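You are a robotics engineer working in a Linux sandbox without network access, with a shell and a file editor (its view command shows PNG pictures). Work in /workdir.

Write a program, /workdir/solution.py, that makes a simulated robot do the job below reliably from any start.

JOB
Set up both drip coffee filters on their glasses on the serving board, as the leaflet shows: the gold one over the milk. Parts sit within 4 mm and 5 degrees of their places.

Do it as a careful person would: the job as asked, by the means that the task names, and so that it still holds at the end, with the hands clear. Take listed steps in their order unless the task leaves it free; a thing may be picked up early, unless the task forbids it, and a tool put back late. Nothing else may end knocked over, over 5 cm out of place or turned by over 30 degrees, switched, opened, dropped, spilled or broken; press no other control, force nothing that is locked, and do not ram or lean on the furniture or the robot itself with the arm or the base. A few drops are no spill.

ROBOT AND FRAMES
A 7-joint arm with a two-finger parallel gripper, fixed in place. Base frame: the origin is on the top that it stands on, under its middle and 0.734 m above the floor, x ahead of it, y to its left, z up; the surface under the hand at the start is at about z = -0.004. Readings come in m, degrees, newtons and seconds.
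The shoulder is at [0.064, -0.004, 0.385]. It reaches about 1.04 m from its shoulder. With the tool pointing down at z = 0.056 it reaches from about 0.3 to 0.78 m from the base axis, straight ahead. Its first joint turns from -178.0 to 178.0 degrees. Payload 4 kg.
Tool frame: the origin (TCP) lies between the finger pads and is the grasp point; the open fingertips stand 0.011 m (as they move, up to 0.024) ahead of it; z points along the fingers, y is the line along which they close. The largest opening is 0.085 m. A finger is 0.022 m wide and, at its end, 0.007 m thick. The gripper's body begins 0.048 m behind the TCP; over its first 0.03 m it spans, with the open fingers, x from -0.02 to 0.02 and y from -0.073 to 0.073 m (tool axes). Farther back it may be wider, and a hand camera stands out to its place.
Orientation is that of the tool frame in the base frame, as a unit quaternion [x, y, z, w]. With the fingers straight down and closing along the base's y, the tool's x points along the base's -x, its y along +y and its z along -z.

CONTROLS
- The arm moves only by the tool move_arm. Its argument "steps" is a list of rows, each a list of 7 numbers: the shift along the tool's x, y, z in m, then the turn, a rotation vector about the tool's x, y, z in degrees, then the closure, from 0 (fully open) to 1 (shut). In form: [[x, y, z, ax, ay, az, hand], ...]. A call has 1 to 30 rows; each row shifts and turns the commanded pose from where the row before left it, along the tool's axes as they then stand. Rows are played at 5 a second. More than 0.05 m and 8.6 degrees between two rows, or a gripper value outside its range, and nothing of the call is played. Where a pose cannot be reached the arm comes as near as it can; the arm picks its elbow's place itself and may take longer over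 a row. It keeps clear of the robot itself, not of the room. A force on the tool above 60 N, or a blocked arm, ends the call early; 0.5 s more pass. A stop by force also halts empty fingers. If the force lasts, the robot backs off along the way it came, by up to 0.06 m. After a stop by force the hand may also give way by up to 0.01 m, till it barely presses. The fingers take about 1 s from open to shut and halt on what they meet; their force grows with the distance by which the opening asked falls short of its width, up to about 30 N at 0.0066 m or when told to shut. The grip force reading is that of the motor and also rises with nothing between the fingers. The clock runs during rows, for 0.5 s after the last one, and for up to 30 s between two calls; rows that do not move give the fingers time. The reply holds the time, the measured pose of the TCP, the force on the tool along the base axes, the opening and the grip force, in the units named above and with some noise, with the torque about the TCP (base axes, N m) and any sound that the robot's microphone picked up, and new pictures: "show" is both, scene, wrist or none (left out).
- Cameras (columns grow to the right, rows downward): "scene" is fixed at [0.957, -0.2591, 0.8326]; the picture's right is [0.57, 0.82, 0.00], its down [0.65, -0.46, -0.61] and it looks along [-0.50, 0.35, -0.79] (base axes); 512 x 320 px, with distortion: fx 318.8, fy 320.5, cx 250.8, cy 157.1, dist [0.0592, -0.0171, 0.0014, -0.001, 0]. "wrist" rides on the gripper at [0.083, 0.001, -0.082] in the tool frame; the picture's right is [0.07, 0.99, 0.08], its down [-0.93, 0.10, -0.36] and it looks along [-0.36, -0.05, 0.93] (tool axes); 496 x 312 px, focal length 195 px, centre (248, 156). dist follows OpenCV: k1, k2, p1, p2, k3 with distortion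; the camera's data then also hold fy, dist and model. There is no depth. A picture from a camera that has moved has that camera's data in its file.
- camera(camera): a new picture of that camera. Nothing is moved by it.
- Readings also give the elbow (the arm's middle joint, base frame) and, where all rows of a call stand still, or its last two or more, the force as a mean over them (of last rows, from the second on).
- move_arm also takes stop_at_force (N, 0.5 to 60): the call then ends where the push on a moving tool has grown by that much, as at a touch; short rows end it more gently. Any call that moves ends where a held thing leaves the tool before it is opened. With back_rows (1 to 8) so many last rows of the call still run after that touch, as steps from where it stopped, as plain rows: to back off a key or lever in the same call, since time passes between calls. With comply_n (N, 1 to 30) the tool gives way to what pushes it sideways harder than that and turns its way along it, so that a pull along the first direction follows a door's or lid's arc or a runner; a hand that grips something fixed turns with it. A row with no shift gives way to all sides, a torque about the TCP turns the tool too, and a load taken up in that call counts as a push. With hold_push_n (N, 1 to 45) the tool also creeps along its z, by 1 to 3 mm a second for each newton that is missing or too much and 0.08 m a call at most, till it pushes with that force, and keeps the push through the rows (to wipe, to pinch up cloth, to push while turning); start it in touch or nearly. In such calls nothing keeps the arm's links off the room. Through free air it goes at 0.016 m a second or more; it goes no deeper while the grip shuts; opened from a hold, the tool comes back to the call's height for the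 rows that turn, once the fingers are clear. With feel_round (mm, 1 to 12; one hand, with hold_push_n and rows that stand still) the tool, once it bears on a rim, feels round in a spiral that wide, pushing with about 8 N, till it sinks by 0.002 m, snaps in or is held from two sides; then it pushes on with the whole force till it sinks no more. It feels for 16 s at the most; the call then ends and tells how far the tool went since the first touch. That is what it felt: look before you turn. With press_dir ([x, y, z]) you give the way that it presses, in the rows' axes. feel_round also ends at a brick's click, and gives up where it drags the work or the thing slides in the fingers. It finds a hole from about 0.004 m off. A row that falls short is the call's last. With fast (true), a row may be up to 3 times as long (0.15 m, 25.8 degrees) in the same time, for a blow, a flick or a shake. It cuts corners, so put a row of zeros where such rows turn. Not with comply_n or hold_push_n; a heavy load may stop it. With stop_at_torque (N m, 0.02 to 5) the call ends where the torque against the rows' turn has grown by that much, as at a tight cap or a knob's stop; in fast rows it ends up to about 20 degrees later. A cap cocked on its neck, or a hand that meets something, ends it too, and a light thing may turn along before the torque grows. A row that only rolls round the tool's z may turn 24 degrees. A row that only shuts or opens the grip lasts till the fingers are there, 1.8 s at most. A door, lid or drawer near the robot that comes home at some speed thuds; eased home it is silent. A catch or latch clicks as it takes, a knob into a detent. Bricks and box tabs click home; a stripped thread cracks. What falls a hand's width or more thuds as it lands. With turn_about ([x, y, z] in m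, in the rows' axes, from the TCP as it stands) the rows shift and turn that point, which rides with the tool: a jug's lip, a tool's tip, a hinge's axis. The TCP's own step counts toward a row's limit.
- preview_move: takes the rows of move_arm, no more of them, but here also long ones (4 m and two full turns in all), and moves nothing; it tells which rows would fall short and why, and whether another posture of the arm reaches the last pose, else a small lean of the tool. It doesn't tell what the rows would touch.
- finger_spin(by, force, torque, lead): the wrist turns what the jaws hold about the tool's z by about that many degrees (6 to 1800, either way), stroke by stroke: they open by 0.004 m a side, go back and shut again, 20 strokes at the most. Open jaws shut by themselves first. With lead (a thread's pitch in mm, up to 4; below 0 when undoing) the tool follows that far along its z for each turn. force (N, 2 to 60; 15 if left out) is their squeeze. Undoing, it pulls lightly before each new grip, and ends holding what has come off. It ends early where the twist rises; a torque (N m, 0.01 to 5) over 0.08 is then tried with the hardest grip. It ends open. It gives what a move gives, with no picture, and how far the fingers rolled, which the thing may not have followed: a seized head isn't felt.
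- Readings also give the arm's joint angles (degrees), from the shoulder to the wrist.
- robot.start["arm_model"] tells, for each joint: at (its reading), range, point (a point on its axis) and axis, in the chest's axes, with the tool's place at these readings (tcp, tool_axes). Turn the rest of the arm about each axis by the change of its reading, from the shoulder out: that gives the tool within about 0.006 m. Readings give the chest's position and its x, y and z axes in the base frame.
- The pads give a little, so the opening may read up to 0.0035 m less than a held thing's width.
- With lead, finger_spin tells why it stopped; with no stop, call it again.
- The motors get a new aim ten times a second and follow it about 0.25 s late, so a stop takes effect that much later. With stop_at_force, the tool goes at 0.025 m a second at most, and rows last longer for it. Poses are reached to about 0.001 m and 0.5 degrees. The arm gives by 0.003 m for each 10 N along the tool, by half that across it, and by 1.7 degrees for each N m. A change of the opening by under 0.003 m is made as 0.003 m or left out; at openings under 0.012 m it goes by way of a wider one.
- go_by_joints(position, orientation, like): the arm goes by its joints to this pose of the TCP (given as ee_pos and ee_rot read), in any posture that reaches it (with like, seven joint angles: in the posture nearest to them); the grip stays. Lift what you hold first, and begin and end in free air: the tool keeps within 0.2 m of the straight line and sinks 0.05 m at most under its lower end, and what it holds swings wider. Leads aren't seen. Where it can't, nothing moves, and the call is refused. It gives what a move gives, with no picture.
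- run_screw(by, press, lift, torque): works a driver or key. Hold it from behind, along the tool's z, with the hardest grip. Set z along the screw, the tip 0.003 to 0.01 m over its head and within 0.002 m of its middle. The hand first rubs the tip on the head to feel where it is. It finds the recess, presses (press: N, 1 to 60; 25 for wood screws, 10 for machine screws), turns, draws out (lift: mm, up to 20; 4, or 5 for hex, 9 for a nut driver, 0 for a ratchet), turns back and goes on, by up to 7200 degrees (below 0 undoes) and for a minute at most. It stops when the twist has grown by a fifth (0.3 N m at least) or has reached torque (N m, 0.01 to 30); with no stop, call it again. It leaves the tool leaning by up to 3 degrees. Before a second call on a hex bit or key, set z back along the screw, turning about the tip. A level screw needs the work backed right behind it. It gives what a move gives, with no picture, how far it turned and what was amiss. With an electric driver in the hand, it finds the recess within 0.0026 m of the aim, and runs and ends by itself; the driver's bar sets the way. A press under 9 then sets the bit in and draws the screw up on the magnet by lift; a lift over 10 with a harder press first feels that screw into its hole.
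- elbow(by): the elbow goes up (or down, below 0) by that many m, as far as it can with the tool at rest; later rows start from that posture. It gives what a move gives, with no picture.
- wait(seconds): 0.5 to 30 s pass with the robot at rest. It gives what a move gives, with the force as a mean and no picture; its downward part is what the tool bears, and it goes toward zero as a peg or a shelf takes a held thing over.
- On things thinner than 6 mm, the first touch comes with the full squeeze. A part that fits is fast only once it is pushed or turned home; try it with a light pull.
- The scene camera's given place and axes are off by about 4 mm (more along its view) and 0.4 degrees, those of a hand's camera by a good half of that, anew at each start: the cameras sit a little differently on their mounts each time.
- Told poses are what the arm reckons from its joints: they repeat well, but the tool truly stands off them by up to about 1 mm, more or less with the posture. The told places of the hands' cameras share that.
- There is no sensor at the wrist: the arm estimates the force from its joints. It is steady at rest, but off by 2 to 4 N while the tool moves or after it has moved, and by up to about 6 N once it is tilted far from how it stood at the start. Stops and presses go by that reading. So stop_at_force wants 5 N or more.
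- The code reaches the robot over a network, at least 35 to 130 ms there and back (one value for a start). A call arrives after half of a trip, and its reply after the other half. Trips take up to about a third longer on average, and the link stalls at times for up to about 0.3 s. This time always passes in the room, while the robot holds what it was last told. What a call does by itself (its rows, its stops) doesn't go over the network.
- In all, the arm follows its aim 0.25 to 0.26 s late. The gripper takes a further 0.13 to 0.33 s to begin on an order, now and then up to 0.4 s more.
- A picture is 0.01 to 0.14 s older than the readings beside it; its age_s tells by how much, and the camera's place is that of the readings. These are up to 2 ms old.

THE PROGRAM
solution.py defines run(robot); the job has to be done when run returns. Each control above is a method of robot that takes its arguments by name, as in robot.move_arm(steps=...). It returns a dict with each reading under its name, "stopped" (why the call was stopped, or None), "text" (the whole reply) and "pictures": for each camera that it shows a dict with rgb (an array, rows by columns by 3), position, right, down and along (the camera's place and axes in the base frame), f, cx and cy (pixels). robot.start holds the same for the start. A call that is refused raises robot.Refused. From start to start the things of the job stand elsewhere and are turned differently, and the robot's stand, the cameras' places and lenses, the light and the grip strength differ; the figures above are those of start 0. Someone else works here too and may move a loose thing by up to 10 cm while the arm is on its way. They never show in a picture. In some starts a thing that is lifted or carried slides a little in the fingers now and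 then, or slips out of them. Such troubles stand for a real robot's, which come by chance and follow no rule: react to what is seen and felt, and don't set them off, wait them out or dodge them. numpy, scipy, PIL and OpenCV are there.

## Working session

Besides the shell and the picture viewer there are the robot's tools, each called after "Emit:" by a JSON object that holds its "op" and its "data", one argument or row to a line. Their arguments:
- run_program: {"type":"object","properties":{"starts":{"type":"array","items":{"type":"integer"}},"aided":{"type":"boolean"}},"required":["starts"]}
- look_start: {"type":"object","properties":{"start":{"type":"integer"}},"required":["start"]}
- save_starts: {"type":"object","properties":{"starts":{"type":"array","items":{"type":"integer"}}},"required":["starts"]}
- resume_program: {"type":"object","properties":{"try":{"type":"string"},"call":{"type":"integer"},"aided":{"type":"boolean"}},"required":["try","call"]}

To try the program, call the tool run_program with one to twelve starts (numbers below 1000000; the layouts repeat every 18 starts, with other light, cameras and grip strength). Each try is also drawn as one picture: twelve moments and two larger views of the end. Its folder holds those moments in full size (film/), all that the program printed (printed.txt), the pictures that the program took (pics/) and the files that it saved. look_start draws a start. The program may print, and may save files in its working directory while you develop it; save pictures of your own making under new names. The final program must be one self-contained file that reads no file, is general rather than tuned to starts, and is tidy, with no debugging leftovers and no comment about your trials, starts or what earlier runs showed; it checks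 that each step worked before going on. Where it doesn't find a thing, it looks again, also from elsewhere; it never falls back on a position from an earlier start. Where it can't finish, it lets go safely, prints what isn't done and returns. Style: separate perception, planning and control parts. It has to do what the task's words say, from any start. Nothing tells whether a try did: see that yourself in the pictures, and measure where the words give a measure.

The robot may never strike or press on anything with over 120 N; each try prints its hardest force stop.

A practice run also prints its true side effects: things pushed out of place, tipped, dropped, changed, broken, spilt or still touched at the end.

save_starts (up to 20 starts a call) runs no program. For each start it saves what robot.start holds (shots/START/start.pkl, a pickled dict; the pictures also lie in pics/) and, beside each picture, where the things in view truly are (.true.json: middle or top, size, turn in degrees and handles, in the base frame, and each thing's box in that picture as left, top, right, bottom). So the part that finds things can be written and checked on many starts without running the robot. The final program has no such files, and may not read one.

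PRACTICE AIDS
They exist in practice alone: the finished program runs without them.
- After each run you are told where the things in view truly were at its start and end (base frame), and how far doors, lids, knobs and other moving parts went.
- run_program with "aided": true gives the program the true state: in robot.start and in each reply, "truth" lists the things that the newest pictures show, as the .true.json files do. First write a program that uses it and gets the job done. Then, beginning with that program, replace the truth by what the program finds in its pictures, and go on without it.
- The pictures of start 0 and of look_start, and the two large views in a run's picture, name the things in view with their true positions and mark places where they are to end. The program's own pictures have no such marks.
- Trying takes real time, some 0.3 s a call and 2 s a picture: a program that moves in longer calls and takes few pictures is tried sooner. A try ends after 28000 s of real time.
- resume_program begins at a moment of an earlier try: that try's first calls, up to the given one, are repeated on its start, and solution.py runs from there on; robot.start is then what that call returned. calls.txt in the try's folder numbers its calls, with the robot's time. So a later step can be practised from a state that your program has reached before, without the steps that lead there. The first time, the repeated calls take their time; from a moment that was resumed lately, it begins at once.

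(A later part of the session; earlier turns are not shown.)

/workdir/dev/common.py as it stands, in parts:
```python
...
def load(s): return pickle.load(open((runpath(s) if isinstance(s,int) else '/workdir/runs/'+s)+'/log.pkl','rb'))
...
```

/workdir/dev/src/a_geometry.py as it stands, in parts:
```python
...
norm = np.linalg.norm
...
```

Emit:
{"op": "run_program", "data": {
  "starts": [102,103,104,105,106,107,1008,2017,3026,4035,5044,6053]
}}

```text
start 102: the program ran to its end; ended at 616 s after 316 calls; force stops 0; side effects: none; picture: runs/023_start102/film.png
truly, at the start (base frame, m): milk glass middle [0.316, 0.28, 0.051], turned -36.0 degrees; gold filter dish middle [0.219, 0.089, 0.019], turned -45.0 degrees; gold filter chamber middle [0.617, 0.263, 0.038], turned -80.0 degrees; gold filter press middle [0.26, 0.183, 0.025], turned 131.0 degrees; gold filter lid middle [0.696, 0.249, 0.024], turned 27.0 degrees; plain glass middle [0.501, 0.253, 0.051], turned -125.0 degrees; silver filter dish middle [0.689, 0.101, 0.019], turned 126.0 degrees; silver filter chamber middle [0.409, 0.257, 0.038], turned -70.0 degrees; silver filter press middle [0.653, 0.011, 0.014], turned 18.0 degrees; silver filter lid middle [0.196, 0.286, 0.024], turned 49.0 degrees; leaflet middle [0.515, 0.422, 0.132], turned -1.0 degrees; coffee work board middle [0.467, 0.165, 0.005], turned 0.0 degrees; serving board middle [0.467, 0.127, 0.019], turned 0.0 degrees
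truly, at the end (base frame, m): milk glass middle [0.409, 0.127, 0.06], turned -36.0 degrees; gold filter dish middle [0.409, 0.128, 0.104], turned -46.0 degrees; gold filter chamber middle [0.409, 0.128, 0.132], turned -80.0 degrees; gold filter lid middle [0.41, 0.127, 0.168], turned 26.0 degrees; plain glass middle [0.523, 0.127, 0.06], turned -125.0 degrees; silver filter dish middle [0.523, 0.127, 0.104], turned 127.0 degrees; silver filter chamber middle [0.523, 0.128, 0.132], turned -70.0 degrees; silver filter lid middle [0.523, 0.127, 0.168], turned 29.0 degrees; serving board middle [0.467, 0.127, 0.019], turned 0.0 degrees; coffee work board middle [0.467, 0.165, 0.005], turned 0.0 degrees; leaflet middle [0.515, 0.422, 0.132], turned -1.0 degrees
Both filters are set up on their glasses.

start 103: the program ran to its end; ended at 641 s after 325 calls; force stops 0; side effects: none; picture: runs/023_start103/film.png
truly, at the start (base frame, m): milk glass middle [0.585, -0.271, 0.049], turned -178.0 degrees; gold filter dish middle [0.252, -0.075, 0.018], turned -54.0 degrees; gold filter chamber middle [0.449, -0.106, 0.037], turned -175.0 degrees; gold filter press middle [0.53, -0.363, 0.024], turned 103.0 degrees; gold filter lid middle [0.341, 0.09, 0.017], turned -120.0 degrees; plain glass middle [0.395, -0.003, 0.049], turned -95.0 degrees; silver filter dish middle [0.577, -0.459, 0.018], turned -59.0 degrees; silver filter chamber middle [0.534, -0.156, 0.037], turned 26.0 degrees; silver filter press middle [0.31, -0.123, 0.024], turned -64.0 degrees; silver filter lid middle [0.623, -0.355, 0.023], turned 5.0 degrees; leaflet middle [0.648, -0.027, 0.131], turned -49.0 degrees; coffee work board middle [0.443, -0.213, 0.004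], turned -47.0 degrees; serving board middle [0.416, -0.239, 0.018], turned -47.0 degrees
truly, at the end (base frame, m): milk glass middle [0.378, -0.2, 0.058], turned -178.0 degrees; gold filter dish middle [0.378, -0.201, 0.1], turned -52.0 degrees; gold filter chamber middle [0.378, -0.2, 0.127], turned -176.0 degrees; gold filter lid middle [0.379, -0.199, 0.162], turned -148.0 degrees; plain glass middle [0.452, -0.279, 0.058], turned -105.0 degrees; silver filter dish middle [0.452, -0.279, 0.1], turned -58.0 degrees; silver filter chamber middle [0.453, -0.278, 0.127], turned 27.0 degrees; silver filter lid middle [0.454, -0.278, 0.162], turned 4.0 degrees; serving board middle [0.416, -0.239, 0.018], turned -47.0 degrees; coffee work board middle [0.443, -0.213, 0.004], turned -47.0 degrees; leaflet middle [0.648, -0.027, 0.131], turned -49.0 degrees
Both filters are set up on their glasses.

start 104: the program ran to its end; ended at 616 s after 313 calls; force stops 0; side effects: none; picture: runs/023_start104/film.png
truly, at the start (base frame, m): milk glass middle [0.453, 0.363, 0.045], turned 24.0 degrees; gold filter dish middle [0.174, 0.205, 0.014], turned 133.0 degrees; gold filter chamber middle [0.286, 0.336, 0.033], turned -57.0 degrees; gold filter press middle [0.58, 0.184, 0.02], turned 131.0 degrees; gold filter lid middle [0.669, 0.313, 0.019], turned -169.0 degrees; plain glass middle [0.384, 0.336, 0.045], turned -110.0 degrees; silver filter dish middle [0.686, 0.176, 0.014], turned 178.0 degrees; silver filter chamber middle [0.565, 0.347, 0.033], turned -90.0 degrees; silver filter press middle [0.28, 0.173, 0.02], turned -35.0 degrees; silver filter lid middle [0.159, 0.329, 0.019], turned -118.0 degrees; leaflet middle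 [0.386, 0.541, 0.127], turned 7.0 degrees; coffee work board middle [0.425, 0.264, 0.0], turned 3.0 degrees; serving board middle [0.427, 0.223, 0.014], turned 3.0 degrees
truly, at the end (base frame, m): milk glass middle [0.372, 0.221, 0.054], turned 25.0 degrees; gold filter dish middle [0.371, 0.221, 0.097], turned 133.0 degrees; gold filter chamber middle [0.373, 0.22, 0.123], turned -57.0 degrees; gold filter lid middle [0.372, 0.221, 0.159], turned -169.0 degrees; plain glass middle [0.482, 0.224, 0.054], turned -109.0 degrees; silver filter dish middle [0.482, 0.225, 0.097], turned 177.0 degrees; silver filter chamber middle [0.481, 0.225, 0.123], turned -90.0 degrees; silver filter lid middle [0.482, 0.225, 0.159], turned -127.0 degrees; serving board middle [0.427, 0.223, 0.014], turned 3.0 degrees; coffee work board middle [0.425, 0.264, 0.0], turned 3.0 degrees; leaflet middle [0.386, 0.541, 0.127], turned 7.0 degrees
Both filters are set up on their glasses.

start 105: the program ran to its end; ended at 638 s after 314 calls; force stops 0; side effects: none; picture: runs/023_start105/film.png
truly, at the start (base frame, m): milk glass middle [0.348, 0.095, 0.049], turned -78.0 degrees; gold filter dish middle [0.782, 0.275, 0.014], turned -21.0 degrees; gold filter chamber middle [0.503, 0.223, 0.035], turned 65.0 degrees; gold filter press middle [0.461, -0.022, 0.021], turned 47.0 degrees; gold filter lid middle [0.623, 0.349, 0.02], turned -70.0 degrees; plain glass middle [0.543, 0.295, 0.049], turned -135.0 degrees; silver filter dish middle [0.416, -0.09, 0.014], turned 1.0 degrees; silver filter chamber middle [0.438, 0.14, 0.035], turned 139.0 degrees; silver filter press middle [0.695, 0.088, 0.009], turned 33.0 degrees; silver filter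 lid middle [0.285, 0.051, 0.02], turned 52.0 degrees; serving board middle [0.551, 0.103, 0.015], turned 47.0 degrees; coffee work board middle [0.522, 0.13, -0.001], turned 47.0 degrees; leaflet middle [0.348, 0.342, 0.126], turned 47.0 degrees
truly, at the end (base frame, m): milk glass middle [0.511, 0.059, 0.058], turned -78.0 degrees; gold filter dish middle [0.511, 0.059, 0.105], turned -24.0 degrees; gold filter chamber middle [0.511, 0.059, 0.134], turned 65.0 degrees; gold filter lid middle [0.511, 0.059, 0.172], turned -71.0 degrees; plain glass middle [0.592, 0.146, 0.058], turned -133.0 degrees; silver filter dish middle [0.591, 0.145, 0.105], turned 40.0 degrees; silver filter chamber middle [0.592, 0.146, 0.134], turned 140.0 degrees; silver filter lid middle [0.591, 0.145, 0.172], turned 51.0 degrees; serving board middle [0.551, 0.103, 0.015], turned 47.0 degrees; coffee work board middle [0.522, 0.13, -0.001], turned 47.0 degrees; leaflet middle [0.348, 0.342, 0.126], turned 47.0 degrees
Both filters are set up on their glasses.

start 106: the program ran to its end; ended at 625 s after 313 calls; force stops 0; side effects: none; picture: runs/023_start106/film.png
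truly, at the start (base frame, m): milk glass middle [0.467, 0.358, 0.054], turned 14.0 degrees; gold filter dish middle [0.213, 0.192, 0.02], turned -26.0 degrees; gold filter chamber middle [0.313, 0.358, 0.04], turned -10.0 degrees; gold filter press middle [0.292, 0.22, 0.026], turned 108.0 degrees; gold filter lid middle [0.174, 0.332, 0.025], turned -96.0 degrees; plain glass middle [0.6, 0.346, 0.054], turned -35.0 degrees; silver filter dish middle [0.71, 0.204, 0.02], turned -102.0 degrees; silver filter chamber middle [0.387, 0.349, 0.04], turned -121.0 degrees; silver filter press middle [0.602, 0.128, 0.014], turned -164.0 degrees; silver filter lid middle [0.681, 0.331, 0.025], turned 70.0 degrees; serving board middle [0.452, 0.228, 0.02], turned 6.0 degrees; coffee work board middle [0.447, 0.267, 0.005], turned 6.0 degrees; leaflet middle [0.446, 0.546, 0.132], turned 2.0 degrees
truly, at the end (base frame, m): milk glass middle [0.393, 0.222, 0.063], turned 14.0 degrees; gold filter dish middle [0.393, 0.223, 0.109], turned -26.0 degrees; gold filter chamber middle [0.393, 0.223, 0.138], turned -11.0 degrees; gold filter lid middle [0.393, 0.222, 0.176], turned -107.0 degrees; plain glass middle [0.511, 0.233, 0.063], turned -35.0 degrees; silver filter dish middle [0.51, 0.234, 0.109], turned -103.0 degrees; silver filter chamber middle [0.511, 0.235, 0.138], turned -121.0 degrees; silver filter lid middle [0.511, 0.235, 0.176], turned 68.0 degrees; serving board middle [0.452, 0.228, 0.02], turned 6.0 degrees; coffee work board middle [0.447, 0.267, 0.005], turned 6.0 degrees; leaflet middle [0.446, 0.546, 0.132], turned 2.0 degrees
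Both filters are set up on their glasses.

start 107: the program ran to its end; ended at 745 s after 363 calls; force stops 0; side effects: none; picture: runs/023_start107/film.png
truly, at the start (base frame, m): milk glass middle [0.635, 0.294, 0.042], turned -157.0 degrees; gold filter dish middle [0.222, 0.174, 0.011], turned -141.0 degrees; gold filter chamber middle [0.504, 0.323, 0.03], turned 28.0 degrees; gold filter press middle [0.304, 0.199, 0.016], turned -121.0 degrees; gold filter lid middle [0.219, 0.334, 0.016], turned 56.0 degrees; plain glass middle [0.401, 0.319, 0.042], turned -140.0 degrees; silver filter dish middle [0.751, 0.126, 0.011], turned -110.0 degrees; silver filter chamber middle [0.304, 0.339, 0.03], turned 1.0 degrees; silver filter press middle [0.648, 0.069, 0.005], turned 175.0 degrees; silver filter lid middle [0.7, 0.269, 0.016], turned -3.0 degrees; serving board middle [0.463, 0.194, 0.011], turned -3.0 degrees; coffee work board middle [0.465, 0.234, -0.003], turned -3.0 degrees; leaflet middle [0.45, 0.51, 0.123], turned -3.0 degrees
truly, at the end (base frame, m): milk glass middle [0.409, 0.198, 0.051], turned -152.0 degrees; gold filter dish middle [0.409, 0.197, 0.093], turned -141.0 degrees; gold filter chamber middle [0.409, 0.197, 0.12], turned 28.0 degrees; gold filter lid middle [0.409, 0.196, 0.155], turned 56.0 degrees; plain glass middle [0.519, 0.191, 0.051], turned -140.0 degrees; silver filter dish middle [0.519, 0.191, 0.093], turned -110.0 degrees; silver filter chamber middle [0.519, 0.191, 0.12], turned 0.0 degrees; silver filter lid middle [0.518, 0.191, 0.155], turned -3.0 degrees; serving board middle [0.463, 0.195, 0.011], turned -3.0 degrees; coffee work board middle [0.465, 0.234, -0.003], turned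 -3.0 degrees; leaflet middle [0.45, 0.51, 0.123], turned -3.0 degrees
gold dish: it slipped out of the fingers
Both filters are set up on their glasses.

start 1008: the program ran to its end; ended at 670 s after 336 calls; force stops 0; side effects: none; picture: runs/023_start1008/film.png
truly, at the start (base frame, m): milk glass middle [0.63, 0.193, 0.048], turned -47.0 degrees; gold filter dish middle [0.258, -0.017, 0.007], turned -7.0 degrees; gold filter chamber middle [0.34, 0.217, 0.035], turned 27.0 degrees; gold filter press middle [0.281, 0.125, 0.022], turned 21.0 degrees; gold filter lid middle [0.721, 0.16, 0.022], turned -54.0 degrees; plain glass middle [0.431, 0.221, 0.048], turned 89.0 degrees; silver filter dish middle [0.725, -0.038, 0.007], turned 128.0 degrees; silver filter chamber middle [0.538, 0.195, 0.035], turned -90.0 degrees; silver filter press middle [0.533, -0.028, 0.011], turned -80.0 degrees; silver filter lid middle [0.234, 0.233, 0.022], turned -154.0 degrees; serving board middle [0.477, 0.084, 0.017], turned -3.0 degrees; coffee work board middle [0.479, 0.121, 0.002], turned -3.0 degrees
truly, at the end (base frame, m): milk glass middle [0.422, 0.087, 0.057], turned -52.0 degrees; gold filter dish middle [0.422, 0.087, 0.101], turned 93.0 degrees; gold filter chamber middle [0.421, 0.088, 0.128], turned 27.0 degrees; gold filter lid middle [0.422, 0.088, 0.164], turned -59.0 degrees; plain glass middle [0.533, 0.081, 0.057], turned 85.0 degrees; silver filter dish middle [0.533, 0.08, 0.101], turned 179.0 degrees; silver filter chamber middle [0.533, 0.081, 0.128], turned -90.0 degrees; silver filter lid middle [0.533, 0.082, 0.164], turned -165.0 degrees; serving board middle [0.477, 0.084, 0.017], turned -3.0 degrees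; coffee work board middle [0.479, 0.121, 0.002], turned -3.0 degrees; leaflet middle [0.455, 0.382, 0.129], turned -5.0 degrees
Both filters are set up on their glasses.

start 2017: the program ran to its end; ended at 760 s after 386 calls; force stops 0; side effects: none; picture: runs/023_start2017/film.png
truly, at the start (base frame, m): milk glass middle [0.57, 0.198, 0.043], turned -85.0 degrees; gold filter dish middle [0.188, 0.073, 0.013], turned 100.0 degrees; gold filter chamber middle [0.289, 0.189, 0.031], turned -85.0 degrees; gold filter press middle [0.278, 0.085, 0.018], turned 136.0 degrees; gold filter lid middle [0.225, 0.204, 0.018], turned 17.0 degrees; plain glass middle [0.481, 0.225, 0.043], turned -13.0 degrees; silver filter dish middle [0.686, 0.027, 0.013], turned -17.0 degrees; silver filter chamber middle [0.366, 0.217, 0.031], turned -103.0 degrees; silver filter press middle [0.54, -0.038, 0.006], turned 25.0 degrees; silver filter lid middle [0.65, 0.177, 0.018], turned 30.0 degrees; serving board middle [0.423, 0.088, 0.013], turned -6.0 degrees; leaflet middle [0.539, 0.392, 0.125], turned -13.0 degrees; coffee work board middle [0.426, 0.125, -0.001], turned -6.0 degrees
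truly, at the end (base frame, m): milk glass middle [0.369, 0.094, 0.052], turned -85.0 degrees; gold filter dish middle [0.37, 0.094, 0.093], turned 70.0 degrees; gold filter chamber middle [0.37, 0.093, 0.118], turned -85.0 degrees; gold filter lid middle [0.37, 0.093, 0.152], turned 17.0 degrees; plain glass middle [0.476, 0.083, 0.052], turned -12.0 degrees; silver filter dish middle [0.476, 0.084, 0.093], turned -19.0 degrees; silver filter chamber middle [0.476, 0.084, 0.118], turned -103.0 degrees; silver filter lid middle [0.475, 0.083, 0.152], turned 29.0 degrees; serving board middle [0.423, 0.088, 0.013], turned -6.0 degrees; coffee work board middle [0.426, 0.126, -0.001], turned -6.0 degrees; leaflet middle [0.539, 0.392, 0.125], turned -13.0 degrees
silver glass: something is not where it should be
Both filters are set up on their glasses.

start 3026: the program ran to its end; ended at 711 s after 364 calls; force stops 0; side effects: none; picture: runs/023_start3026/film.png
truly, at the start (base frame, m): milk glass middle [0.561, 0.299, 0.048], turned -11.0 degrees; gold filter dish middle [0.195, 0.145, 0.017], turned 167.0 degrees; gold filter chamber middle [0.349, 0.317, 0.036], turned 95.0 degrees; gold filter press middle [0.277, 0.142, 0.023], turned 178.0 degrees; gold filter lid middle [0.659, 0.285, 0.023], turned 144.0 degrees; plain glass middle [0.273, 0.32, 0.048], turned -54.0 degrees; silver filter dish middle [0.725, 0.116, 0.017], turned 115.0 degrees; silver filter chamber middle [0.466, 0.327, 0.036], turned -126.0 degrees; silver filter press middle [0.468, 0.081, 0.012], turned -77.0 degrees; silver filter lid middle [0.163, 0.309, 0.023], turned 141.0 degrees; leaflet middle [0.413, 0.506, 0.131], turned 7.0 degrees; coffee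 work board middle [0.43, 0.232, 0.004], turned 2.0 degrees; serving board middle [0.431, 0.192, 0.018], turned 2.0 degrees
truly, at the end (base frame, m): milk glass middle [0.377, 0.191, 0.057], turned -11.0 degrees; gold filter dish middle [0.377, 0.191, 0.099], turned 167.0 degrees; gold filter chamber middle [0.378, 0.19, 0.125], turned 77.0 degrees; gold filter lid middle [0.378, 0.189, 0.159], turned 145.0 degrees; silver filter dish middle [0.484, 0.195, 0.099], turned 114.0 degrees; silver filter chamber middle [0.485, 0.194, 0.125], turned -126.0 degrees; silver filter lid middle [0.484, 0.195, 0.159], turned 121.0 degrees; serving board middle [0.431, 0.192, 0.018], turned 2.0 degrees; coffee work board middle [0.43, 0.232, 0.004], turned 2.0 degrees; leaflet middle [0.413, 0.506, 0.131], turned 7.0 degrees
gold chamber: something is not where it should be
Both filters are set up on their glasses.

start 4035: the program ran to its end; ended at 720 s after 368 calls; force stops 0; side effects: none; picture: runs/023_start4035/film.png
truly, at the start (base frame, m): milk glass middle [0.272, 0.362, 0.053], turned 136.0 degrees; gold filter dish middle [0.18, 0.167, 0.018], turned 61.0 degrees; gold filter chamber middle [0.371, 0.309, 0.039], turned -31.0 degrees; gold filter press middle [0.261, 0.178, 0.025], turned -39.0 degrees; gold filter lid middle [0.172, 0.339, 0.024], turned -132.0 degrees; plain glass middle [0.524, 0.363, 0.053], turned -28.0 degrees; silver filter dish middle [0.681, 0.14, 0.016], turned -174.0 degrees; silver filter chamber middle [0.442, 0.374, 0.039], turned 27.0 degrees; silver filter press middle [0.563, 0.228, 0.025], turned -56.0 degrees; silver filter lid middle [0.626, 0.34, 0.024], turned -9.0 degrees; serving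 board middle [0.41, 0.211, 0.019], turned 5.0 degrees
truly, at the end (base frame, m): milk glass middle [0.35, 0.204, 0.063], turned 136.0 degrees; gold filter dish middle [0.35, 0.203, 0.11], turned 81.0 degrees; gold filter chamber middle [0.35, 0.204, 0.14], turned -32.0 degrees; gold filter lid middle [0.35, 0.205, 0.178], turned -149.0 degrees; plain glass middle [0.47, 0.216, 0.063], turned -28.0 degrees; silver filter dish middle [0.47, 0.215, 0.11], turned -175.0 degrees; silver filter chamber middle [0.471, 0.216, 0.14], turned 26.0 degrees; silver filter lid middle [0.47, 0.216, 0.178], turned -9.0 degrees; serving board middle [0.41, 0.211, 0.019], turned 5.0 degrees; coffee work board middle [0.406, 0.249, 0.003], turned 5.0 degrees; leaflet middle [0.425, 0.525, 0.13], turned 2.0 degrees
silver glass: something is not where it should be
Both filters are set up on their glasses.

start 5044: the program ran to its end; ended at 814 s after 414 calls; force stops 0; side effects: none; picture: runs/023_start5044/film.png
truly, at the start (base frame, m): milk glass middle [0.509, 0.188, 0.044], turned -26.0 degrees; gold filter dish middle [0.219, 0.07, 0.014], turned -63.0 degrees; gold filter chamber middle [0.419, 0.216, 0.032], turned 32.0 degrees; gold filter press middle [0.607, 0.089, 0.019], turned 24.0 degrees; gold filter lid middle [0.173, 0.274, 0.013], turned 130.0 degrees; plain glass middle [0.574, 0.224, 0.044], turned -92.0 degrees; silver filter dish middle [0.712, 0.047, 0.014], turned -66.0 degrees; silver filter chamber middle [0.338, 0.241, 0.032], turned 5.0 degrees; silver filter press middle [0.308, 0.059, 0.019], turned 100.0 degrees; silver filter lid middle [0.701, 0.165, 0.019], turned 19.0 degrees; leaflet middle [0.491, 0.406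, 0.127], turned -3.0 degrees; coffee work board middle [0.452, 0.132, 0.0], turned -2.0 degrees; serving board middle [0.451, 0.094, 0.014], turned -2.0 degrees
truly, at the end (base frame, m): milk glass middle [0.398, 0.096, 0.053], turned -26.0 degrees; gold filter dish middle [0.398, 0.096, 0.094], turned 62.0 degrees; gold filter chamber middle [0.399, 0.096, 0.119], turned 32.0 degrees; gold filter lid middle [0.399, 0.096, 0.153], turned 99.0 degrees; silver filter dish middle [0.505, 0.093, 0.094], turned -69.0 degrees; silver filter chamber middle [0.504, 0.092, 0.119], turned 6.0 degrees; silver filter lid middle [0.504, 0.093, 0.153], turned 19.0 degrees; serving board middle [0.451, 0.094, 0.014], turned -2.0 degrees; coffee work board middle [0.452, 0.132, 0.0], turned -2.0 degrees; leaflet middle [0.491, 0.406, 0.127], turned -3.0 degrees
silver glass: something is not where it should be
gold dish: it slipped out of the fingers
Both filters are set up on their glasses.

start 6053: the program ran to its end; ended at 619 s after 313 calls; force stops 0; side effects: none; picture: runs/023_start6053/film.png
truly, at the start (base frame, m): milk glass middle [0.505, 0.145, 0.046], turned 38.0 degrees; gold filter dish middle [0.758, 0.176, 0.013], turned -67.0 degrees; gold filter chamber middle [0.426, 0.12, 0.032], turned -162.0 degrees; gold filter press middle [0.473, -0.1, 0.019], turned 126.0 degrees; gold filter lid middle [0.301, -0.003, 0.018], turned -174.0 degrees; plain glass middle [0.588, 0.206, 0.046], turned -17.0 degrees; silver filter dish middle [0.401, -0.134, 0.013], turned 132.0 degrees; silver filter chamber middle [0.366, 0.034, 0.032], turned -98.0 degrees; silver filter press middle [0.741, 0.045, 0.007], turned -138.0 degrees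; silver filter lid middle [0.663, 0.291, 0.018], turned -106.0 degrees
truly, at the end (base frame, m): milk glass middle [0.521, -0.001, 0.055], turned 38.0 degrees; gold filter dish middle [0.521, 0.0, 0.099], turned -68.0 degrees; gold filter chamber middle [0.521, -0.001, 0.127], turned -161.0 degrees; gold filter lid middle [0.521, -0.002, 0.163], turned -175.0 degrees; plain glass middle [0.604, 0.078, 0.055], turned -16.0 degrees; silver filter dish middle [0.604, 0.078, 0.099], turned -178.0 degrees; silver filter chamber middle [0.604, 0.077, 0.127], turned -97.0 degrees; silver filter lid middle [0.603, 0.076, 0.163], turned -108.0 degrees; serving board middle [0.563, 0.038, 0.013], turned 43.0 degrees; coffee work board middle [0.536, 0.066, -0.002], turned 43.0 degrees; leaflet middle [0.345, 0.262, 0.125], turned 46.0 degrees
Both filters are set up on their glasses.
```

```bash
cd /workdir/runs/023_start102 && ls pics | tail -6; ls pics | wc -l; cat pics/$(ls pics | grep json | tail -1) | tr -d ' \n' | cut -c1-500; echo; tail -4 calls.txt | cut -c1-200; ls
```

```text
348_wrist.json
348_wrist.png
351_wrist.json
351_wrist.png
354_wrist.json
354_wrist.png
160
{"position":[0.5446,0.154,0.4054],"right":[0.3788,-0.925,0.0304],"down":[-0.8387,-0.3291,0.434],"along":[-0.3914,-0.1899,-0.9004],"f":170.7,"cx":248.0,"cy":156.0,"age_s":0.024}

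313 610.8 s preview_move
314 614.1 s move_arm
315 614.9 s move_arm
316 616.5 s move_arm
calls.txt
film
film.png
pics
printed.txt
solution.py
```

```bash
cd /workdir/dev && cat > endcheck.py <<'E'
import glob,sys,cv2,json,numpy as np
T=[]
for d in sorted(glob.glob(f'/workdir/runs/{sys.argv[1]}_*'),key=lambda d:int(d.split('start')[1])):
    P=sorted(glob.glob(d+'/pics/*_wrist.png')); C=[json.load(open(p[:-3]+'json')) for p in P]
    X=np.array([c['position'] for c in C]); A=np.array([c['along'] for c in C])
    # pairs of inspection views: same height, looking at one point from two sides
    pairs=[i for i in range(1,len(P)) if abs(X[i,2]-X[i-1,2])<.03 and .09<np.linalg.norm(X[i]-X[i-1])<.16 and np.linalg.norm((X[i]+.19*A[i])-(X[i-1]+.19*A[i-1]))<.055 and X[i,2]>.26]
    row=[]
    for i in pairs[-4:-2]:
        c=C[i]; im=cv2.imread(P[i]); s=c['f']/195; u,v=int(c['cx']),int(c['cy']+42*s); h=int(68*s)
        row.append(cv2.resize(im[max(0,v-h):v+h,u-h:u+h],(200,200),interpolation=cv2.INTER_CUBIC))
    im=cv2.imread(sorted(glob.glob(d+'/film/*.png'))[-1]); H,W=im.shape[:2]
    row.append(cv2.resize(im[int(H*.25):int(H*.8),int(W/2-H*.275):int(W/2+H*.275)],(200,200),interpolation=cv2.INTER_CUBIC))
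    t=np.hstack(row); cv2.putText(t,d.split('start')[1],(2,16),0,.6,(0,0,255),2); T.append(t)
T+=[0*T[0]]*(-len(T)%3)
cv2.imwrite(f'/workdir/my/end_{sys.argv[1]}.png',np.vstack([np.hstack(T[i:i+3]) for i in range(0,len(T),3)]))
E
python endcheck.py 023
```

```text
(no output)
```

View /workdir/my/end_023.png

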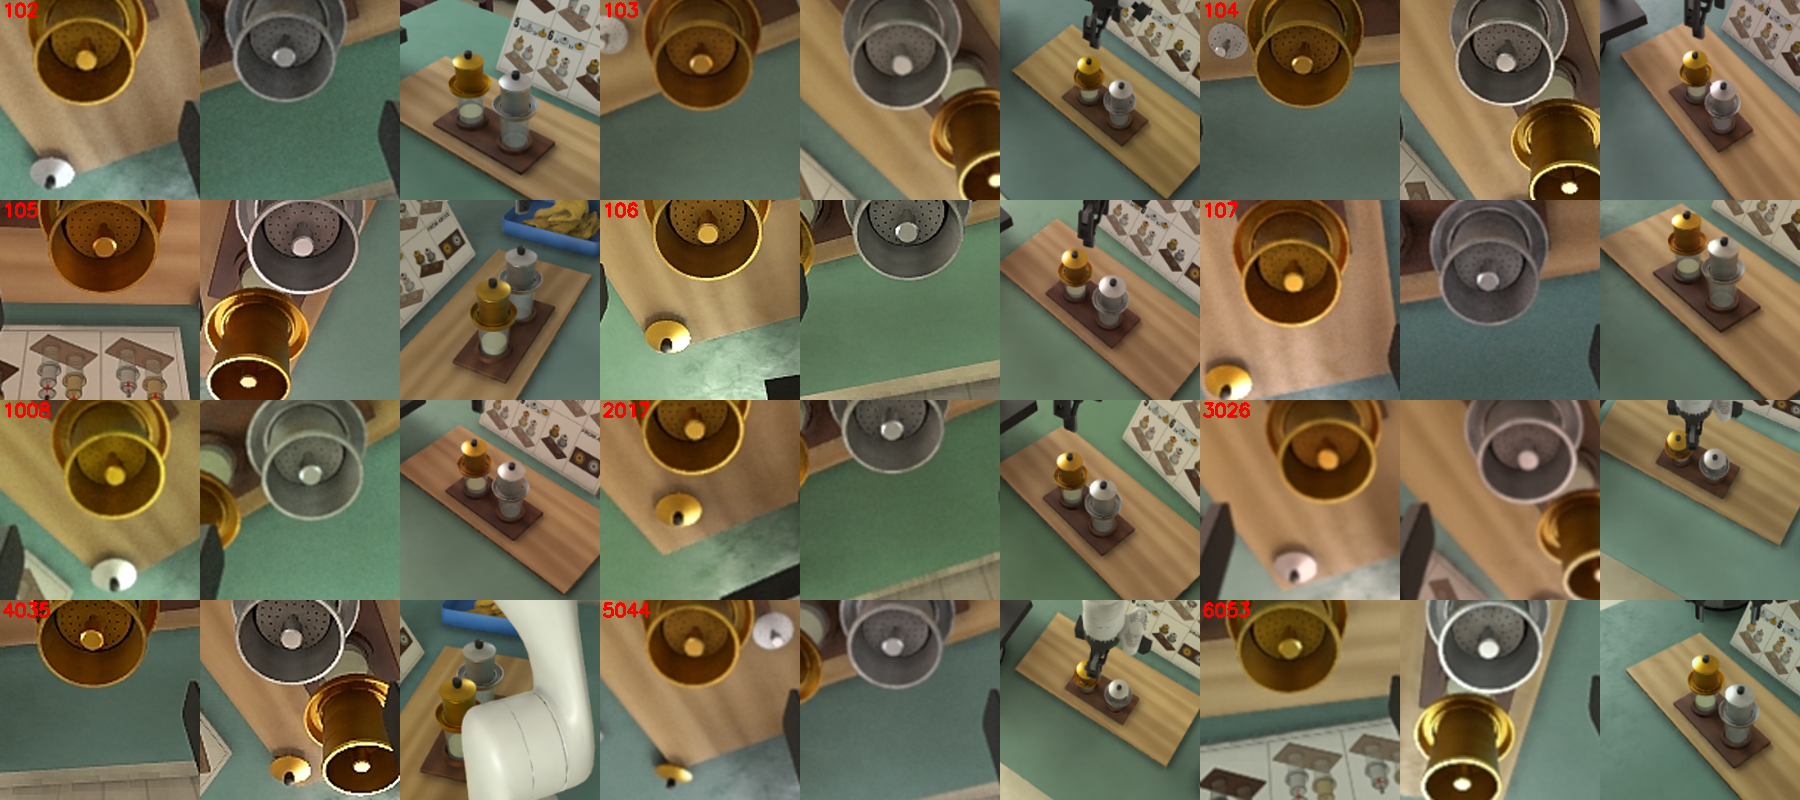

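Emit:
{"op": "run_program", "data": {
  "starts": [7062,8071,9080,10089,11098,12107,123456,271828,314159,500012,750007,999979]
}}

```text
start 7062: the program ran to its end; ended at 631 s after 322 calls; force stops 0; side effects: none; picture: runs/024_start7062/film.png
truly, at the start (base frame, m): milk glass middle [0.371, -0.33, 0.053], turned 104.0 degrees; gold filter dish middle [0.173, -0.17, 0.019], turned 67.0 degrees; gold filter chamber middle [0.56, -0.297, 0.04], turned 38.0 degrees; gold filter press middle [0.253, -0.205, 0.026], turned 156.0 degrees; gold filter lid middle [0.712, -0.313, 0.021], turned -96.0 degrees; plain glass middle [0.288, -0.355, 0.053], turned -112.0 degrees; silver filter dish middle [0.644, -0.148, 0.019], turned 132.0 degrees; silver filter chamber middle [0.463, -0.31, 0.04], turned -2.0 degrees; silver filter press middle [0.562, -0.156, 0.026], turned -153.0 degrees; silver filter lid middle [0.178, -0.283, 0.025], turned 160.0 degrees; leaflet middle [0.388, -0.511, 0.132], turned -174.0 degrees; coffee work board middle [0.415, -0.228, 0.005], turned -174.0 degrees; serving board middle [0.411, -0.19, 0.02], turned -174.0 degrees
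truly, at the end (base frame, m): milk glass middle [0.468, -0.186, 0.063], turned 104.0 degrees; gold filter dish middle [0.468, -0.185, 0.108], turned 85.0 degrees; gold filter chamber middle [0.469, -0.185, 0.137], turned 38.0 degrees; gold filter lid middle [0.469, -0.184, 0.175], turned -100.0 degrees; plain glass middle [0.353, -0.196, 0.063], turned -112.0 degrees; silver filter dish middle [0.353, -0.197, 0.108], turned 132.0 degrees; silver filter chamber middle [0.353, -0.197, 0.137], turned -2.0 degrees; silver filter lid middle [0.353, -0.196, 0.175], turned 170.0 degrees; serving board middle [0.411, -0.19, 0.02], turned -174.0 degrees; coffee work board middle [0.415, -0.228, 0.005], turned -174.0 degrees; leaflet middle [0.388, -0.511, 0.132], turned -174.0 degrees
Both filters are set up on their glasses.

start 8071: the program ran to its end; ended at 724 s after 363 calls; force stops 0; side effects: none; picture: runs/024_start8071/film.png
truly, at the start (base frame, m): milk glass middle [0.25, -0.293, 0.046], turned 125.0 degrees; gold filter dish middle [0.145, -0.667, 0.016], turned -170.0 degrees; gold filter chamber middle [0.252, -0.565, 0.034], turned 73.0 degrees; gold filter press middle [0.108, -0.278, 0.022], turned -147.0 degrees; gold filter lid middle [0.315, -0.178, 0.021], turned -90.0 degrees; plain glass middle [0.254, -0.366, 0.046], turned 47.0 degrees; silver filter dish middle [0.146, -0.215, 0.016], turned 70.0 degrees; silver filter chamber middle [0.25, -0.498, 0.034], turned 125.0 degrees; silver filter press middle [0.112, -0.575, 0.022], turned 174.0 degrees; silver filter lid middle [0.235, -0.662, 0.021], turned -93.0 degrees; leaflet middle [0.437, -0.464, 0.129], turned -91.0 degrees
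truly, at the end (base frame, m): milk glass middle [0.148, -0.379, 0.055], turned 125.0 degrees; gold filter dish middle [0.147, -0.379, 0.095], turned -169.0 degrees; gold filter chamber middle [0.148, -0.38, 0.121], turned 81.0 degrees; gold filter lid middle [0.148, -0.38, 0.154], turned -91.0 degrees; plain glass middle [0.143, -0.483, 0.055], turned 46.0 degrees; silver filter dish middle [0.143, -0.484, 0.095], turned 71.0 degrees; silver filter chamber middle [0.144, -0.483, 0.121], turned 125.0 degrees; silver filter lid middle [0.144, -0.483, 0.154], turned -81.0 degrees; serving board middle [0.146, -0.431, 0.017], turned -93.0 degrees; coffee work board middle [0.186, -0.433, 0.002], turned -93.0 degrees; leaflet middle [0.437, -0.464, 0.129], turned -91.0 degrees
silver lid: it slipped out of the fingers
Both filters are set up on their glasses.

start 9080: the program ran to its end; ended at 793 s after 406 calls; force stops 0; side effects: none; picture: runs/024_start9080/film.png
truly, at the start (base frame, m): milk glass middle [0.205, 0.386, 0.051], turned 177.0 degrees; gold filter dish middle [0.359, 0.687, 0.017], turned -40.0 degrees; gold filter chamber middle [0.187, 0.559, 0.037], turned 81.0 degrees; gold filter press middle [0.139, 0.164, 0.019], turned -28.0 degrees; gold filter lid middle [0.227, 0.683, 0.023], turned -98.0 degrees; plain glass middle [0.214, 0.305, 0.051], turned 143.0 degrees; silver filter dish middle [0.346, 0.232, 0.017], turned -141.0 degrees; silver filter chamber middle [0.216, 0.489, 0.037], turned 144.0 degrees; silver filter press middle [0.42, 0.606, 0.019], turned -145.0 degrees; silver filter lid middle [0.235, 0.231, 0.023], turned 99.0 degrees; leaflet middle [0.004, 0.454, 0.13], turned 87.0 degrees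; coffee work board middle [0.278, 0.443, 0.003], turned 91.0 degrees; serving board middle [0.317, 0.443, 0.018], turned 91.0 degrees
truly, at the end (base frame, m): milk glass middle [0.319, 0.386, 0.06], turned 177.0 degrees; gold filter dish middle [0.319, 0.387, 0.104], turned -39.0 degrees; gold filter chamber middle [0.319, 0.386, 0.132], turned 80.0 degrees; gold filter lid middle [0.318, 0.386, 0.169], turned -99.0 degrees; plain glass middle [0.316, 0.5, 0.06], turned 144.0 degrees; silver filter dish middle [0.315, 0.5, 0.104], turned -100.0 degrees; silver filter chamber middle [0.316, 0.5, 0.132], turned 143.0 degrees; silver filter lid middle [0.316, 0.5, 0.169], turned 98.0 degrees; serving board middle [0.317, 0.443, 0.018], turned 91.0 degrees; coffee work board middle [0.278, 0.443, 0.003], turned 91.0 degrees; leaflet middle [0.004, 0.454, 0.13], turned 87.0 degrees
gold press: something is not where it should be
Both filters are set up on their glasses.

start 10089: the program ran to its end; ended at 652 s after 320 calls; force stops 0; side effects: none; picture: runs/024_start10089/film.png
truly, at the start (base frame, m): milk glass middle [0.587, 0.375, 0.05], turned -106.0 degrees; gold filter dish middle [0.714, 0.2, 0.018], turned -83.0 degrees; gold filter chamber middle [0.506, 0.345, 0.037], turned 80.0 degrees; gold filter press middle [0.318, 0.219, 0.024], turned -111.0 degrees; plain glass middle [0.398, 0.375, 0.05], turned -175.0 degrees; silver filter dish middle [0.251, 0.18, 0.018], turned 168.0 degrees; silver filter chamber middle [0.298, 0.33, 0.037], turned -166.0 degrees; silver filter press middle [0.569, 0.138, 0.019], turned -174.0 degrees; silver filter lid middle [0.687, 0.326, 0.023], turned 163.0 degrees; serving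 board middle [0.469, 0.232, 0.018], turned 5.0 degrees; coffee work board middle [0.466, 0.27, 0.004], turned 5.0 degrees; leaflet middle [0.454, 0.538, 0.131], turned 4.0 degrees
truly, at the end (base frame, m): milk glass middle [0.416, 0.227, 0.058], turned -106.0 degrees; gold filter dish middle [0.416, 0.226, 0.101], turned -84.0 degrees; gold filter chamber middle [0.416, 0.227, 0.127], turned 80.0 degrees; gold filter lid middle [0.416, 0.227, 0.162], turned 65.0 degrees; plain glass middle [0.524, 0.237, 0.058], turned -175.0 degrees; silver filter dish middle [0.524, 0.238, 0.101], turned 168.0 degrees; silver filter chamber middle [0.524, 0.238, 0.127], turned -163.0 degrees; silver filter lid middle [0.524, 0.237, 0.162], turned 171.0 degrees; serving board middle [0.469, 0.232, 0.018], turned 5.0 degrees; coffee work board middle [0.466, 0.27, 0.004], turned 5.0 degrees; leaflet middle [0.454, 0.538, 0.131], turned 4.0 degrees
Both filters are set up on their glasses.

start 11098: the program ran to its end; ended at 1237 s after 592 calls; force stops 0; side effects: none; picture: runs/024_start11098/film.png
truly, at the start (base frame, m): milk glass middle [0.515, 0.188, 0.047], turned -3.0 degrees; gold filter dish middle [0.251, 0.067, 0.014], turned 98.0 degrees; gold filter chamber middle [0.642, 0.178, 0.034], turned -96.0 degrees; gold filter press middle [0.325, 0.026, 0.02], turned 30.0 degrees; gold filter lid middle [0.712, 0.129, 0.019], turned 32.0 degrees; plain glass middle [0.428, 0.165, 0.047], turned -83.0 degrees; silver filter dish middle [0.729, -0.079, 0.01], turned -120.0 degrees; silver filter chamber middle [0.349, 0.165, 0.034], turned -85.0 degrees; silver filter press middle [0.587, -0.082, 0.009], turned -178.0 degrees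; silver filter lid middle [0.279, 0.215, 0.019], turned -135.0 degrees; leaflet middle [0.569, 0.353, 0.127], turned -6.0 degrees; coffee work board middle [0.488, 0.082, 0.0], turned -5.0 degrees; serving board middle [0.485, 0.043, 0.014], turned -5.0 degrees
truly, at the end (base frame, m): milk glass middle [0.427, 0.048, 0.056], turned -4.0 degrees; gold filter dish middle [0.427, 0.048, 0.1], turned 99.0 degrees; gold filter chamber middle [0.429, 0.048, 0.128], turned -96.0 degrees; gold filter press middle [0.428, 0.048, 0.139], turned 22.0 degrees; gold filter lid middle [0.712, 0.129, 0.019], turned 32.0 degrees; plain glass middle [0.542, 0.035, 0.056], turned -84.0 degrees; silver filter dish middle [0.542, 0.036, 0.1], turned -3.0 degrees; silver filter chamber middle [0.542, 0.037, 0.128], turned -86.0 degrees; silver filter press middle [0.527, -0.196, 0.009], turned -175.0 degrees; silver filter lid middle [0.279, 0.215, 0.019], turned -135.0 degrees; serving board middle [0.485, 0.042, 0.014], turned -5.0 degrees; coffee work board middle [0.488, 0.082, 0.0], turned -5.0 degrees; leaflet middle [0.569, 0.353, 0.127], turned -6.0 degrees
silver dish: it slipped out of the fingers
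silver dish: something is not where it should be
silver press: it was not found
silver press: it was not found
silver press: it was not found
silver press: it was not found
silver press: it was not found
silver press: it was not found
Not done. Not in place: silver press, gold lid, silver lid

start 12107: the program ran to its end; ended at 650 s after 332 calls; force stops 0; side effects: none; picture: runs/024_start12107/film.png
truly, at the start (base frame, m): milk glass middle [0.493, 0.286, 0.051], turned -12.0 degrees; gold filter dish middle [0.239, 0.049, 0.01], turned 154.0 degrees; gold filter chamber middle [0.371, 0.308, 0.038], turned -38.0 degrees; gold filter press middle [0.274, 0.168, 0.024], turned -121.0 degrees; gold filter lid middle [0.656, 0.274, 0.024], turned -15.0 degrees; plain glass middle [0.276, 0.27, 0.051], turned -156.0 degrees; silver filter dish middle [0.689, 0.096, 0.015], turned -63.0 degrees; silver filter chamber middle [0.564, 0.303, 0.038], turned 106.0 degrees; silver filter press middle [0.697, 0.181, 0.024], turned -160.0 degrees; silver filter lid middle [0.212, 0.323, 0.024], turned 111.0 degrees; leaflet middle [0.41, 0.487, 0.132], turned 4.0 degrees; coffee work board middle [0.437, 0.215, 0.005], turned 4.0 degrees
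truly, at the end (base frame, m): milk glass middle [0.384, 0.173, 0.059], turned -15.0 degrees; gold filter dish middle [0.384, 0.172, 0.102], turned 116.0 degrees; gold filter chamber middle [0.385, 0.173, 0.129], turned -38.0 degrees; gold filter lid middle [0.384, 0.173, 0.165], turned -15.0 degrees; plain glass middle [0.494, 0.18, 0.059], turned -156.0 degrees; silver filter dish middle [0.493, 0.179, 0.102], turned -63.0 degrees; silver filter chamber middle [0.494, 0.18, 0.129], turned 106.0 degrees; silver filter lid middle [0.494, 0.181, 0.165], turned 111.0 degrees; serving board middle [0.439, 0.177, 0.019], turned 4.0 degrees; coffee work board middle [0.437, 0.215, 0.005], turned 4.0 degrees; leaflet middle [0.41, 0.487, 0.132], turned 4.0 degrees
Both filters are set up on their glasses.

start 123456: the program ran to its end; ended at 616 s after 313 calls; force stops 0; side effects: none; picture: runs/024_start123456/film.png
truly, at the start (base frame, m): milk glass middle [0.316, 0.28, 0.051], turned -36.0 degrees; gold filter dish middle [0.219, 0.089, 0.019], turned -45.0 degrees; gold filter chamber middle [0.617, 0.263, 0.038], turned -80.0 degrees; gold filter press middle [0.26, 0.183, 0.025], turned 131.0 degrees; gold filter lid middle [0.696, 0.249, 0.024], turned 27.0 degrees; plain glass middle [0.501, 0.253, 0.051], turned -125.0 degrees; silver filter dish middle [0.689, 0.101, 0.019], turned 126.0 degrees; silver filter chamber middle [0.409, 0.257, 0.038], turned -70.0 degrees; silver filter press middle [0.653, 0.011, 0.014], turned 18.0 degrees; silver filter lid middle [0.196, 0.286, 0.024], turned 49.0 degrees; serving board middle [0.467, 0.127, 0.019], turned 0.0 degrees; coffee work board middle [0.467, 0.165, 0.005],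 turned 0.0 degrees; leaflet middle [0.515, 0.422, 0.132], turned -1.0 degrees
truly, at the end (base frame, m): milk glass middle [0.411, 0.127, 0.06], turned -36.0 degrees; gold filter dish middle [0.41, 0.128, 0.104], turned -46.0 degrees; gold filter chamber middle [0.41, 0.127, 0.132], turned -80.0 degrees; gold filter lid middle [0.411, 0.127, 0.168], turned 27.0 degrees; silver filter dish middle [0.524, 0.126, 0.104], turned 128.0 degrees; silver filter chamber middle [0.524, 0.127, 0.132], turned -70.0 degrees; silver filter lid middle [0.523, 0.127, 0.168], turned 29.0 degrees; serving board middle [0.467, 0.127, 0.019], turned 0.0 degrees; coffee work board middle [0.467, 0.165, 0.005], turned 0.0 degrees; leaflet middle [0.515, 0.422, 0.132], turned -1.0 degrees
Both filters are set up on their glasses.

start 271828: the program ran to its end; ended at 758 s after 371 calls; force stops 0; side effects: none; picture: runs/024_start271828/film.png
truly, at the start (base frame, m): milk glass middle [0.515, 0.188, 0.047], turned -3.0 degrees; gold filter dish middle [0.251, 0.067, 0.014], turned 98.0 degrees; gold filter chamber middle [0.642, 0.178, 0.034], turned -96.0 degrees; gold filter press middle [0.325, 0.026, 0.02], turned 30.0 degrees; gold filter lid middle [0.712, 0.129, 0.019], turned 32.0 degrees; plain glass middle [0.428, 0.165, 0.047], turned -83.0 degrees; silver filter dish middle [0.729, -0.079, 0.01], turned -120.0 degrees; silver filter chamber middle [0.349, 0.165, 0.034], turned -85.0 degrees; silver filter press middle [0.586, -0.083, 0.009], turned -178.0 degrees; silver filter lid middle [0.279, 0.215, 0.019], turned -135.0 degrees; leaflet middle [0.569, 0.353, 0.127], turned -6.0 degrees; coffee work board middle [0.488, 0.082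, 0.0], turned -5.0 degrees; serving board middle [0.485, 0.043, 0.014], turned -5.0 degrees
truly, at the end (base frame, m): milk glass middle [0.428, 0.047, 0.056], turned -4.0 degrees; gold filter dish middle [0.428, 0.046, 0.1], turned 99.0 degrees; gold filter chamber middle [0.429, 0.047, 0.128], turned -93.0 degrees; gold filter lid middle [0.428, 0.047, 0.165], turned 32.0 degrees; plain glass middle [0.541, 0.036, 0.056], turned -85.0 degrees; silver filter dish middle [0.541, 0.036, 0.1], turned -119.0 degrees; silver filter chamber middle [0.541, 0.037, 0.128], turned -86.0 degrees; silver filter lid middle [0.54, 0.037, 0.165], turned -145.0 degrees; serving board middle [0.485, 0.042, 0.014], turned -6.0 degrees; coffee work board middle [0.488, 0.082, 0.0], turned -5.0 degrees; leaflet middle [0.569, 0.353, 0.127], turned -6.0 degrees
gold chamber: it slipped out of the fingers
Both filters are set up on their glasses.

start 314159: the program ran to its end; ended at 640 s after 314 calls; force stops 0; side effects: none; picture: runs/024_start314159/film.png
truly, at the start (base frame, m): milk glass middle [0.505, 0.145, 0.046], turned 38.0 degrees; gold filter dish middle [0.758, 0.176, 0.013], turned -67.0 degrees; gold filter chamber middle [0.426, 0.12, 0.032], turned -162.0 degrees; gold filter press middle [0.473, -0.1, 0.019], turned 126.0 degrees; gold filter lid middle [0.301, -0.003, 0.018], turned -174.0 degrees; plain glass middle [0.588, 0.206, 0.046], turned -17.0 degrees; silver filter dish middle [0.401, -0.134, 0.013], turned 132.0 degrees; silver filter chamber middle [0.366, 0.034, 0.032], turned -98.0 degrees; silver filter press middle [0.741, 0.045, 0.007], turned -138.0 degrees; silver filter lid middle [0.663, 0.291, 0.018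], turned -106.0 degrees; serving board middle [0.563, 0.038, 0.013], turned 43.0 degrees; coffee work board middle [0.536, 0.066, -0.002], turned 43.0 degrees; leaflet middle [0.345, 0.262, 0.125], turned 46.0 degrees
truly, at the end (base frame, m): milk glass middle [0.521, -0.001, 0.055], turned 37.0 degrees; gold filter dish middle [0.521, 0.0, 0.099], turned -67.0 degrees; gold filter chamber middle [0.521, 0.0, 0.126], turned -161.0 degrees; gold filter lid middle [0.522, 0.0, 0.163], turned -174.0 degrees; plain glass middle [0.604, 0.078, 0.055], turned -16.0 degrees; silver filter dish middle [0.604, 0.078, 0.099], turned -177.0 degrees; silver filter chamber middle [0.604, 0.078, 0.126], turned -97.0 degrees; silver filter lid middle [0.605, 0.077, 0.163], turned -107.0 degrees; serving board middle [0.563, 0.038, 0.013], turned 43.0 degrees; coffee work board middle [0.536, 0.066, -0.002], turned 43.0 degrees; leaflet middle [0.345, 0.262, 0.125], turned 46.0 degrees
Both filters are set up on their glasses.

start 500012: the program ran to its end; ended at 690 s after 357 calls; force stops 0; side effects: none; picture: runs/024_start500012/film.png
truly, at the start (base frame, m): milk glass middle [0.205, 0.386, 0.051], turned 177.0 degrees; gold filter dish middle [0.359, 0.687, 0.017], turned -40.0 degrees; gold filter chamber middle [0.187, 0.559, 0.037], turned 81.0 degrees; gold filter press middle [0.139, 0.164, 0.019], turned -28.0 degrees; gold filter lid middle [0.227, 0.683, 0.023], turned -98.0 degrees; plain glass middle [0.214, 0.305, 0.051], turned 143.0 degrees; silver filter dish middle [0.346, 0.232, 0.017], turned -141.0 degrees; silver filter chamber middle [0.216, 0.489, 0.037], turned 144.0 degrees; silver filter press middle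 [0.425, 0.605, 0.018], turned -145.0 degrees; silver filter lid middle [0.235, 0.231, 0.023], turned 99.0 degrees; serving board middle [0.317, 0.443, 0.018], turned 91.0 degrees; coffee work board middle [0.278, 0.443, 0.003], turned 91.0 degrees
truly, at the end (base frame, m): milk glass middle [0.318, 0.385, 0.06], turned 177.0 degrees; gold filter dish middle [0.318, 0.385, 0.104], turned -40.0 degrees; gold filter chamber middle [0.318, 0.386, 0.132], turned 80.0 degrees; gold filter lid middle [0.318, 0.386, 0.169], turned -98.0 degrees; plain glass middle [0.316, 0.501, 0.06], turned 143.0 degrees; silver filter dish middle [0.316, 0.5, 0.104], turned -102.0 degrees; silver filter chamber middle [0.316, 0.5, 0.132], turned 144.0 degrees; silver filter lid middle [0.317, 0.501, 0.169], turned 99.0 degrees; serving board middle [0.317, 0.443, 0.018], turned 91.0 degrees; coffee work board middle [0.278, 0.443, 0.003], turned 91.0 degrees; leaflet middle [0.004, 0.454, 0.13], turned 87.0 degrees
Both filters are set up on their glasses.

start 750007: the program ran to its end; ended at 755 s after 384 calls; force stops 0; side effects: none; picture: runs/024_start750007/film.png
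truly, at the start (base frame, m): milk glass middle [0.57, 0.197, 0.043], turned -85.0 degrees; gold filter dish middle [0.188, 0.073, 0.013], turned 100.0 degrees; gold filter chamber middle [0.29, 0.189, 0.031], turned -85.0 degrees; gold filter press middle [0.278, 0.085, 0.018], turned 136.0 degrees; gold filter lid middle [0.225, 0.204, 0.018], turned 17.0 degrees; plain glass middle [0.482, 0.225, 0.043], turned -13.0 degrees; silver filter dish middle [0.686, 0.027, 0.013], turned -17.0 degrees; silver filter chamber middle [0.366, 0.217, 0.031], turned -103.0 degrees; silver filter press middle [0.54, -0.039, 0.006], turned 25.0 degrees; silver filter lid middle [0.65, 0.177, 0.018], turned 30.0 degrees; serving board middle [0.423, 0.088, 0.013], turned -6.0 degrees
truly, at the end (base frame, m): milk glass middle [0.369, 0.094, 0.052], turned -85.0 degrees; gold filter dish middle [0.37, 0.095, 0.092], turned 70.0 degrees; gold filter chamber middle [0.37, 0.094, 0.118], turned -86.0 degrees; gold filter lid middle [0.37, 0.093, 0.152], turned 20.0 degrees; silver filter dish middle [0.476, 0.083, 0.093], turned -17.0 degrees; silver filter chamber middle [0.476, 0.083, 0.118], turned -103.0 degrees; silver filter lid middle [0.476, 0.083, 0.152], turned 30.0 degrees; serving board middle [0.423, 0.088, 0.013], turned -6.0 degrees; coffee work board middle [0.426, 0.125, -0.001], turned -6.0 degrees; leaflet middle [0.539, 0.392, 0.125], turned -13.0 degrees
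gold lid: something is not where it should be
Both filters are set up on their glasses.

start 999979: the program ran to its end; ended at 625 s after 317 calls; force stops 0; side effects: none; picture: runs/024_start999979/film.png
truly, at the start (base frame, m): milk glass middle [0.25, -0.293, 0.046], turned 125.0 degrees; gold filter dish middle [0.145, -0.667, 0.016], turned -170.0 degrees; gold filter chamber middle [0.252, -0.565, 0.034], turned 73.0 degrees; gold filter press middle [0.107, -0.278, 0.022], turned -147.0 degrees; gold filter lid middle [0.315, -0.179, 0.021], turned -90.0 degrees; plain glass middle [0.254, -0.366, 0.046], turned 47.0 degrees; silver filter dish middle [0.146, -0.215, 0.016], turned 70.0 degrees; silver filter chamber middle [0.25, -0.498, 0.034], turned 125.0 degrees; silver filter press middle [0.112, -0.575, 0.022], turned 174.0 degrees; silver filter lid middle [0.235, -0.662, 0.021], turned -93.0 degrees; serving board middle [0.146, -0.431, 0.017], turned -93.0 degrees; coffee work board middle [0.186, -0.433, 0.002], turned -93.0 degrees
truly, at the end (base frame, m): milk glass middle [0.148, -0.378, 0.055], turned 125.0 degrees; gold filter dish middle [0.148, -0.378, 0.095], turned -166.0 degrees; gold filter chamber middle [0.148, -0.379, 0.121], turned 72.0 degrees; gold filter lid middle [0.148, -0.379, 0.155], turned -91.0 degrees; plain glass middle [0.143, -0.484, 0.055], turned 47.0 degrees; silver filter dish middle [0.142, -0.484, 0.095], turned 71.0 degrees; silver filter chamber middle [0.143, -0.483, 0.121], turned 124.0 degrees; silver filter lid middle [0.143, -0.483, 0.155], turned -93.0 degrees; serving board middle [0.146, -0.431, 0.017], turned -93.0 degrees; coffee work board middle [0.186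, -0.433, 0.002], turned -93.0 degrees; leaflet middle [0.437, -0.464, 0.129], turned -91.0 degrees
Both filters are set up on their glasses.
```

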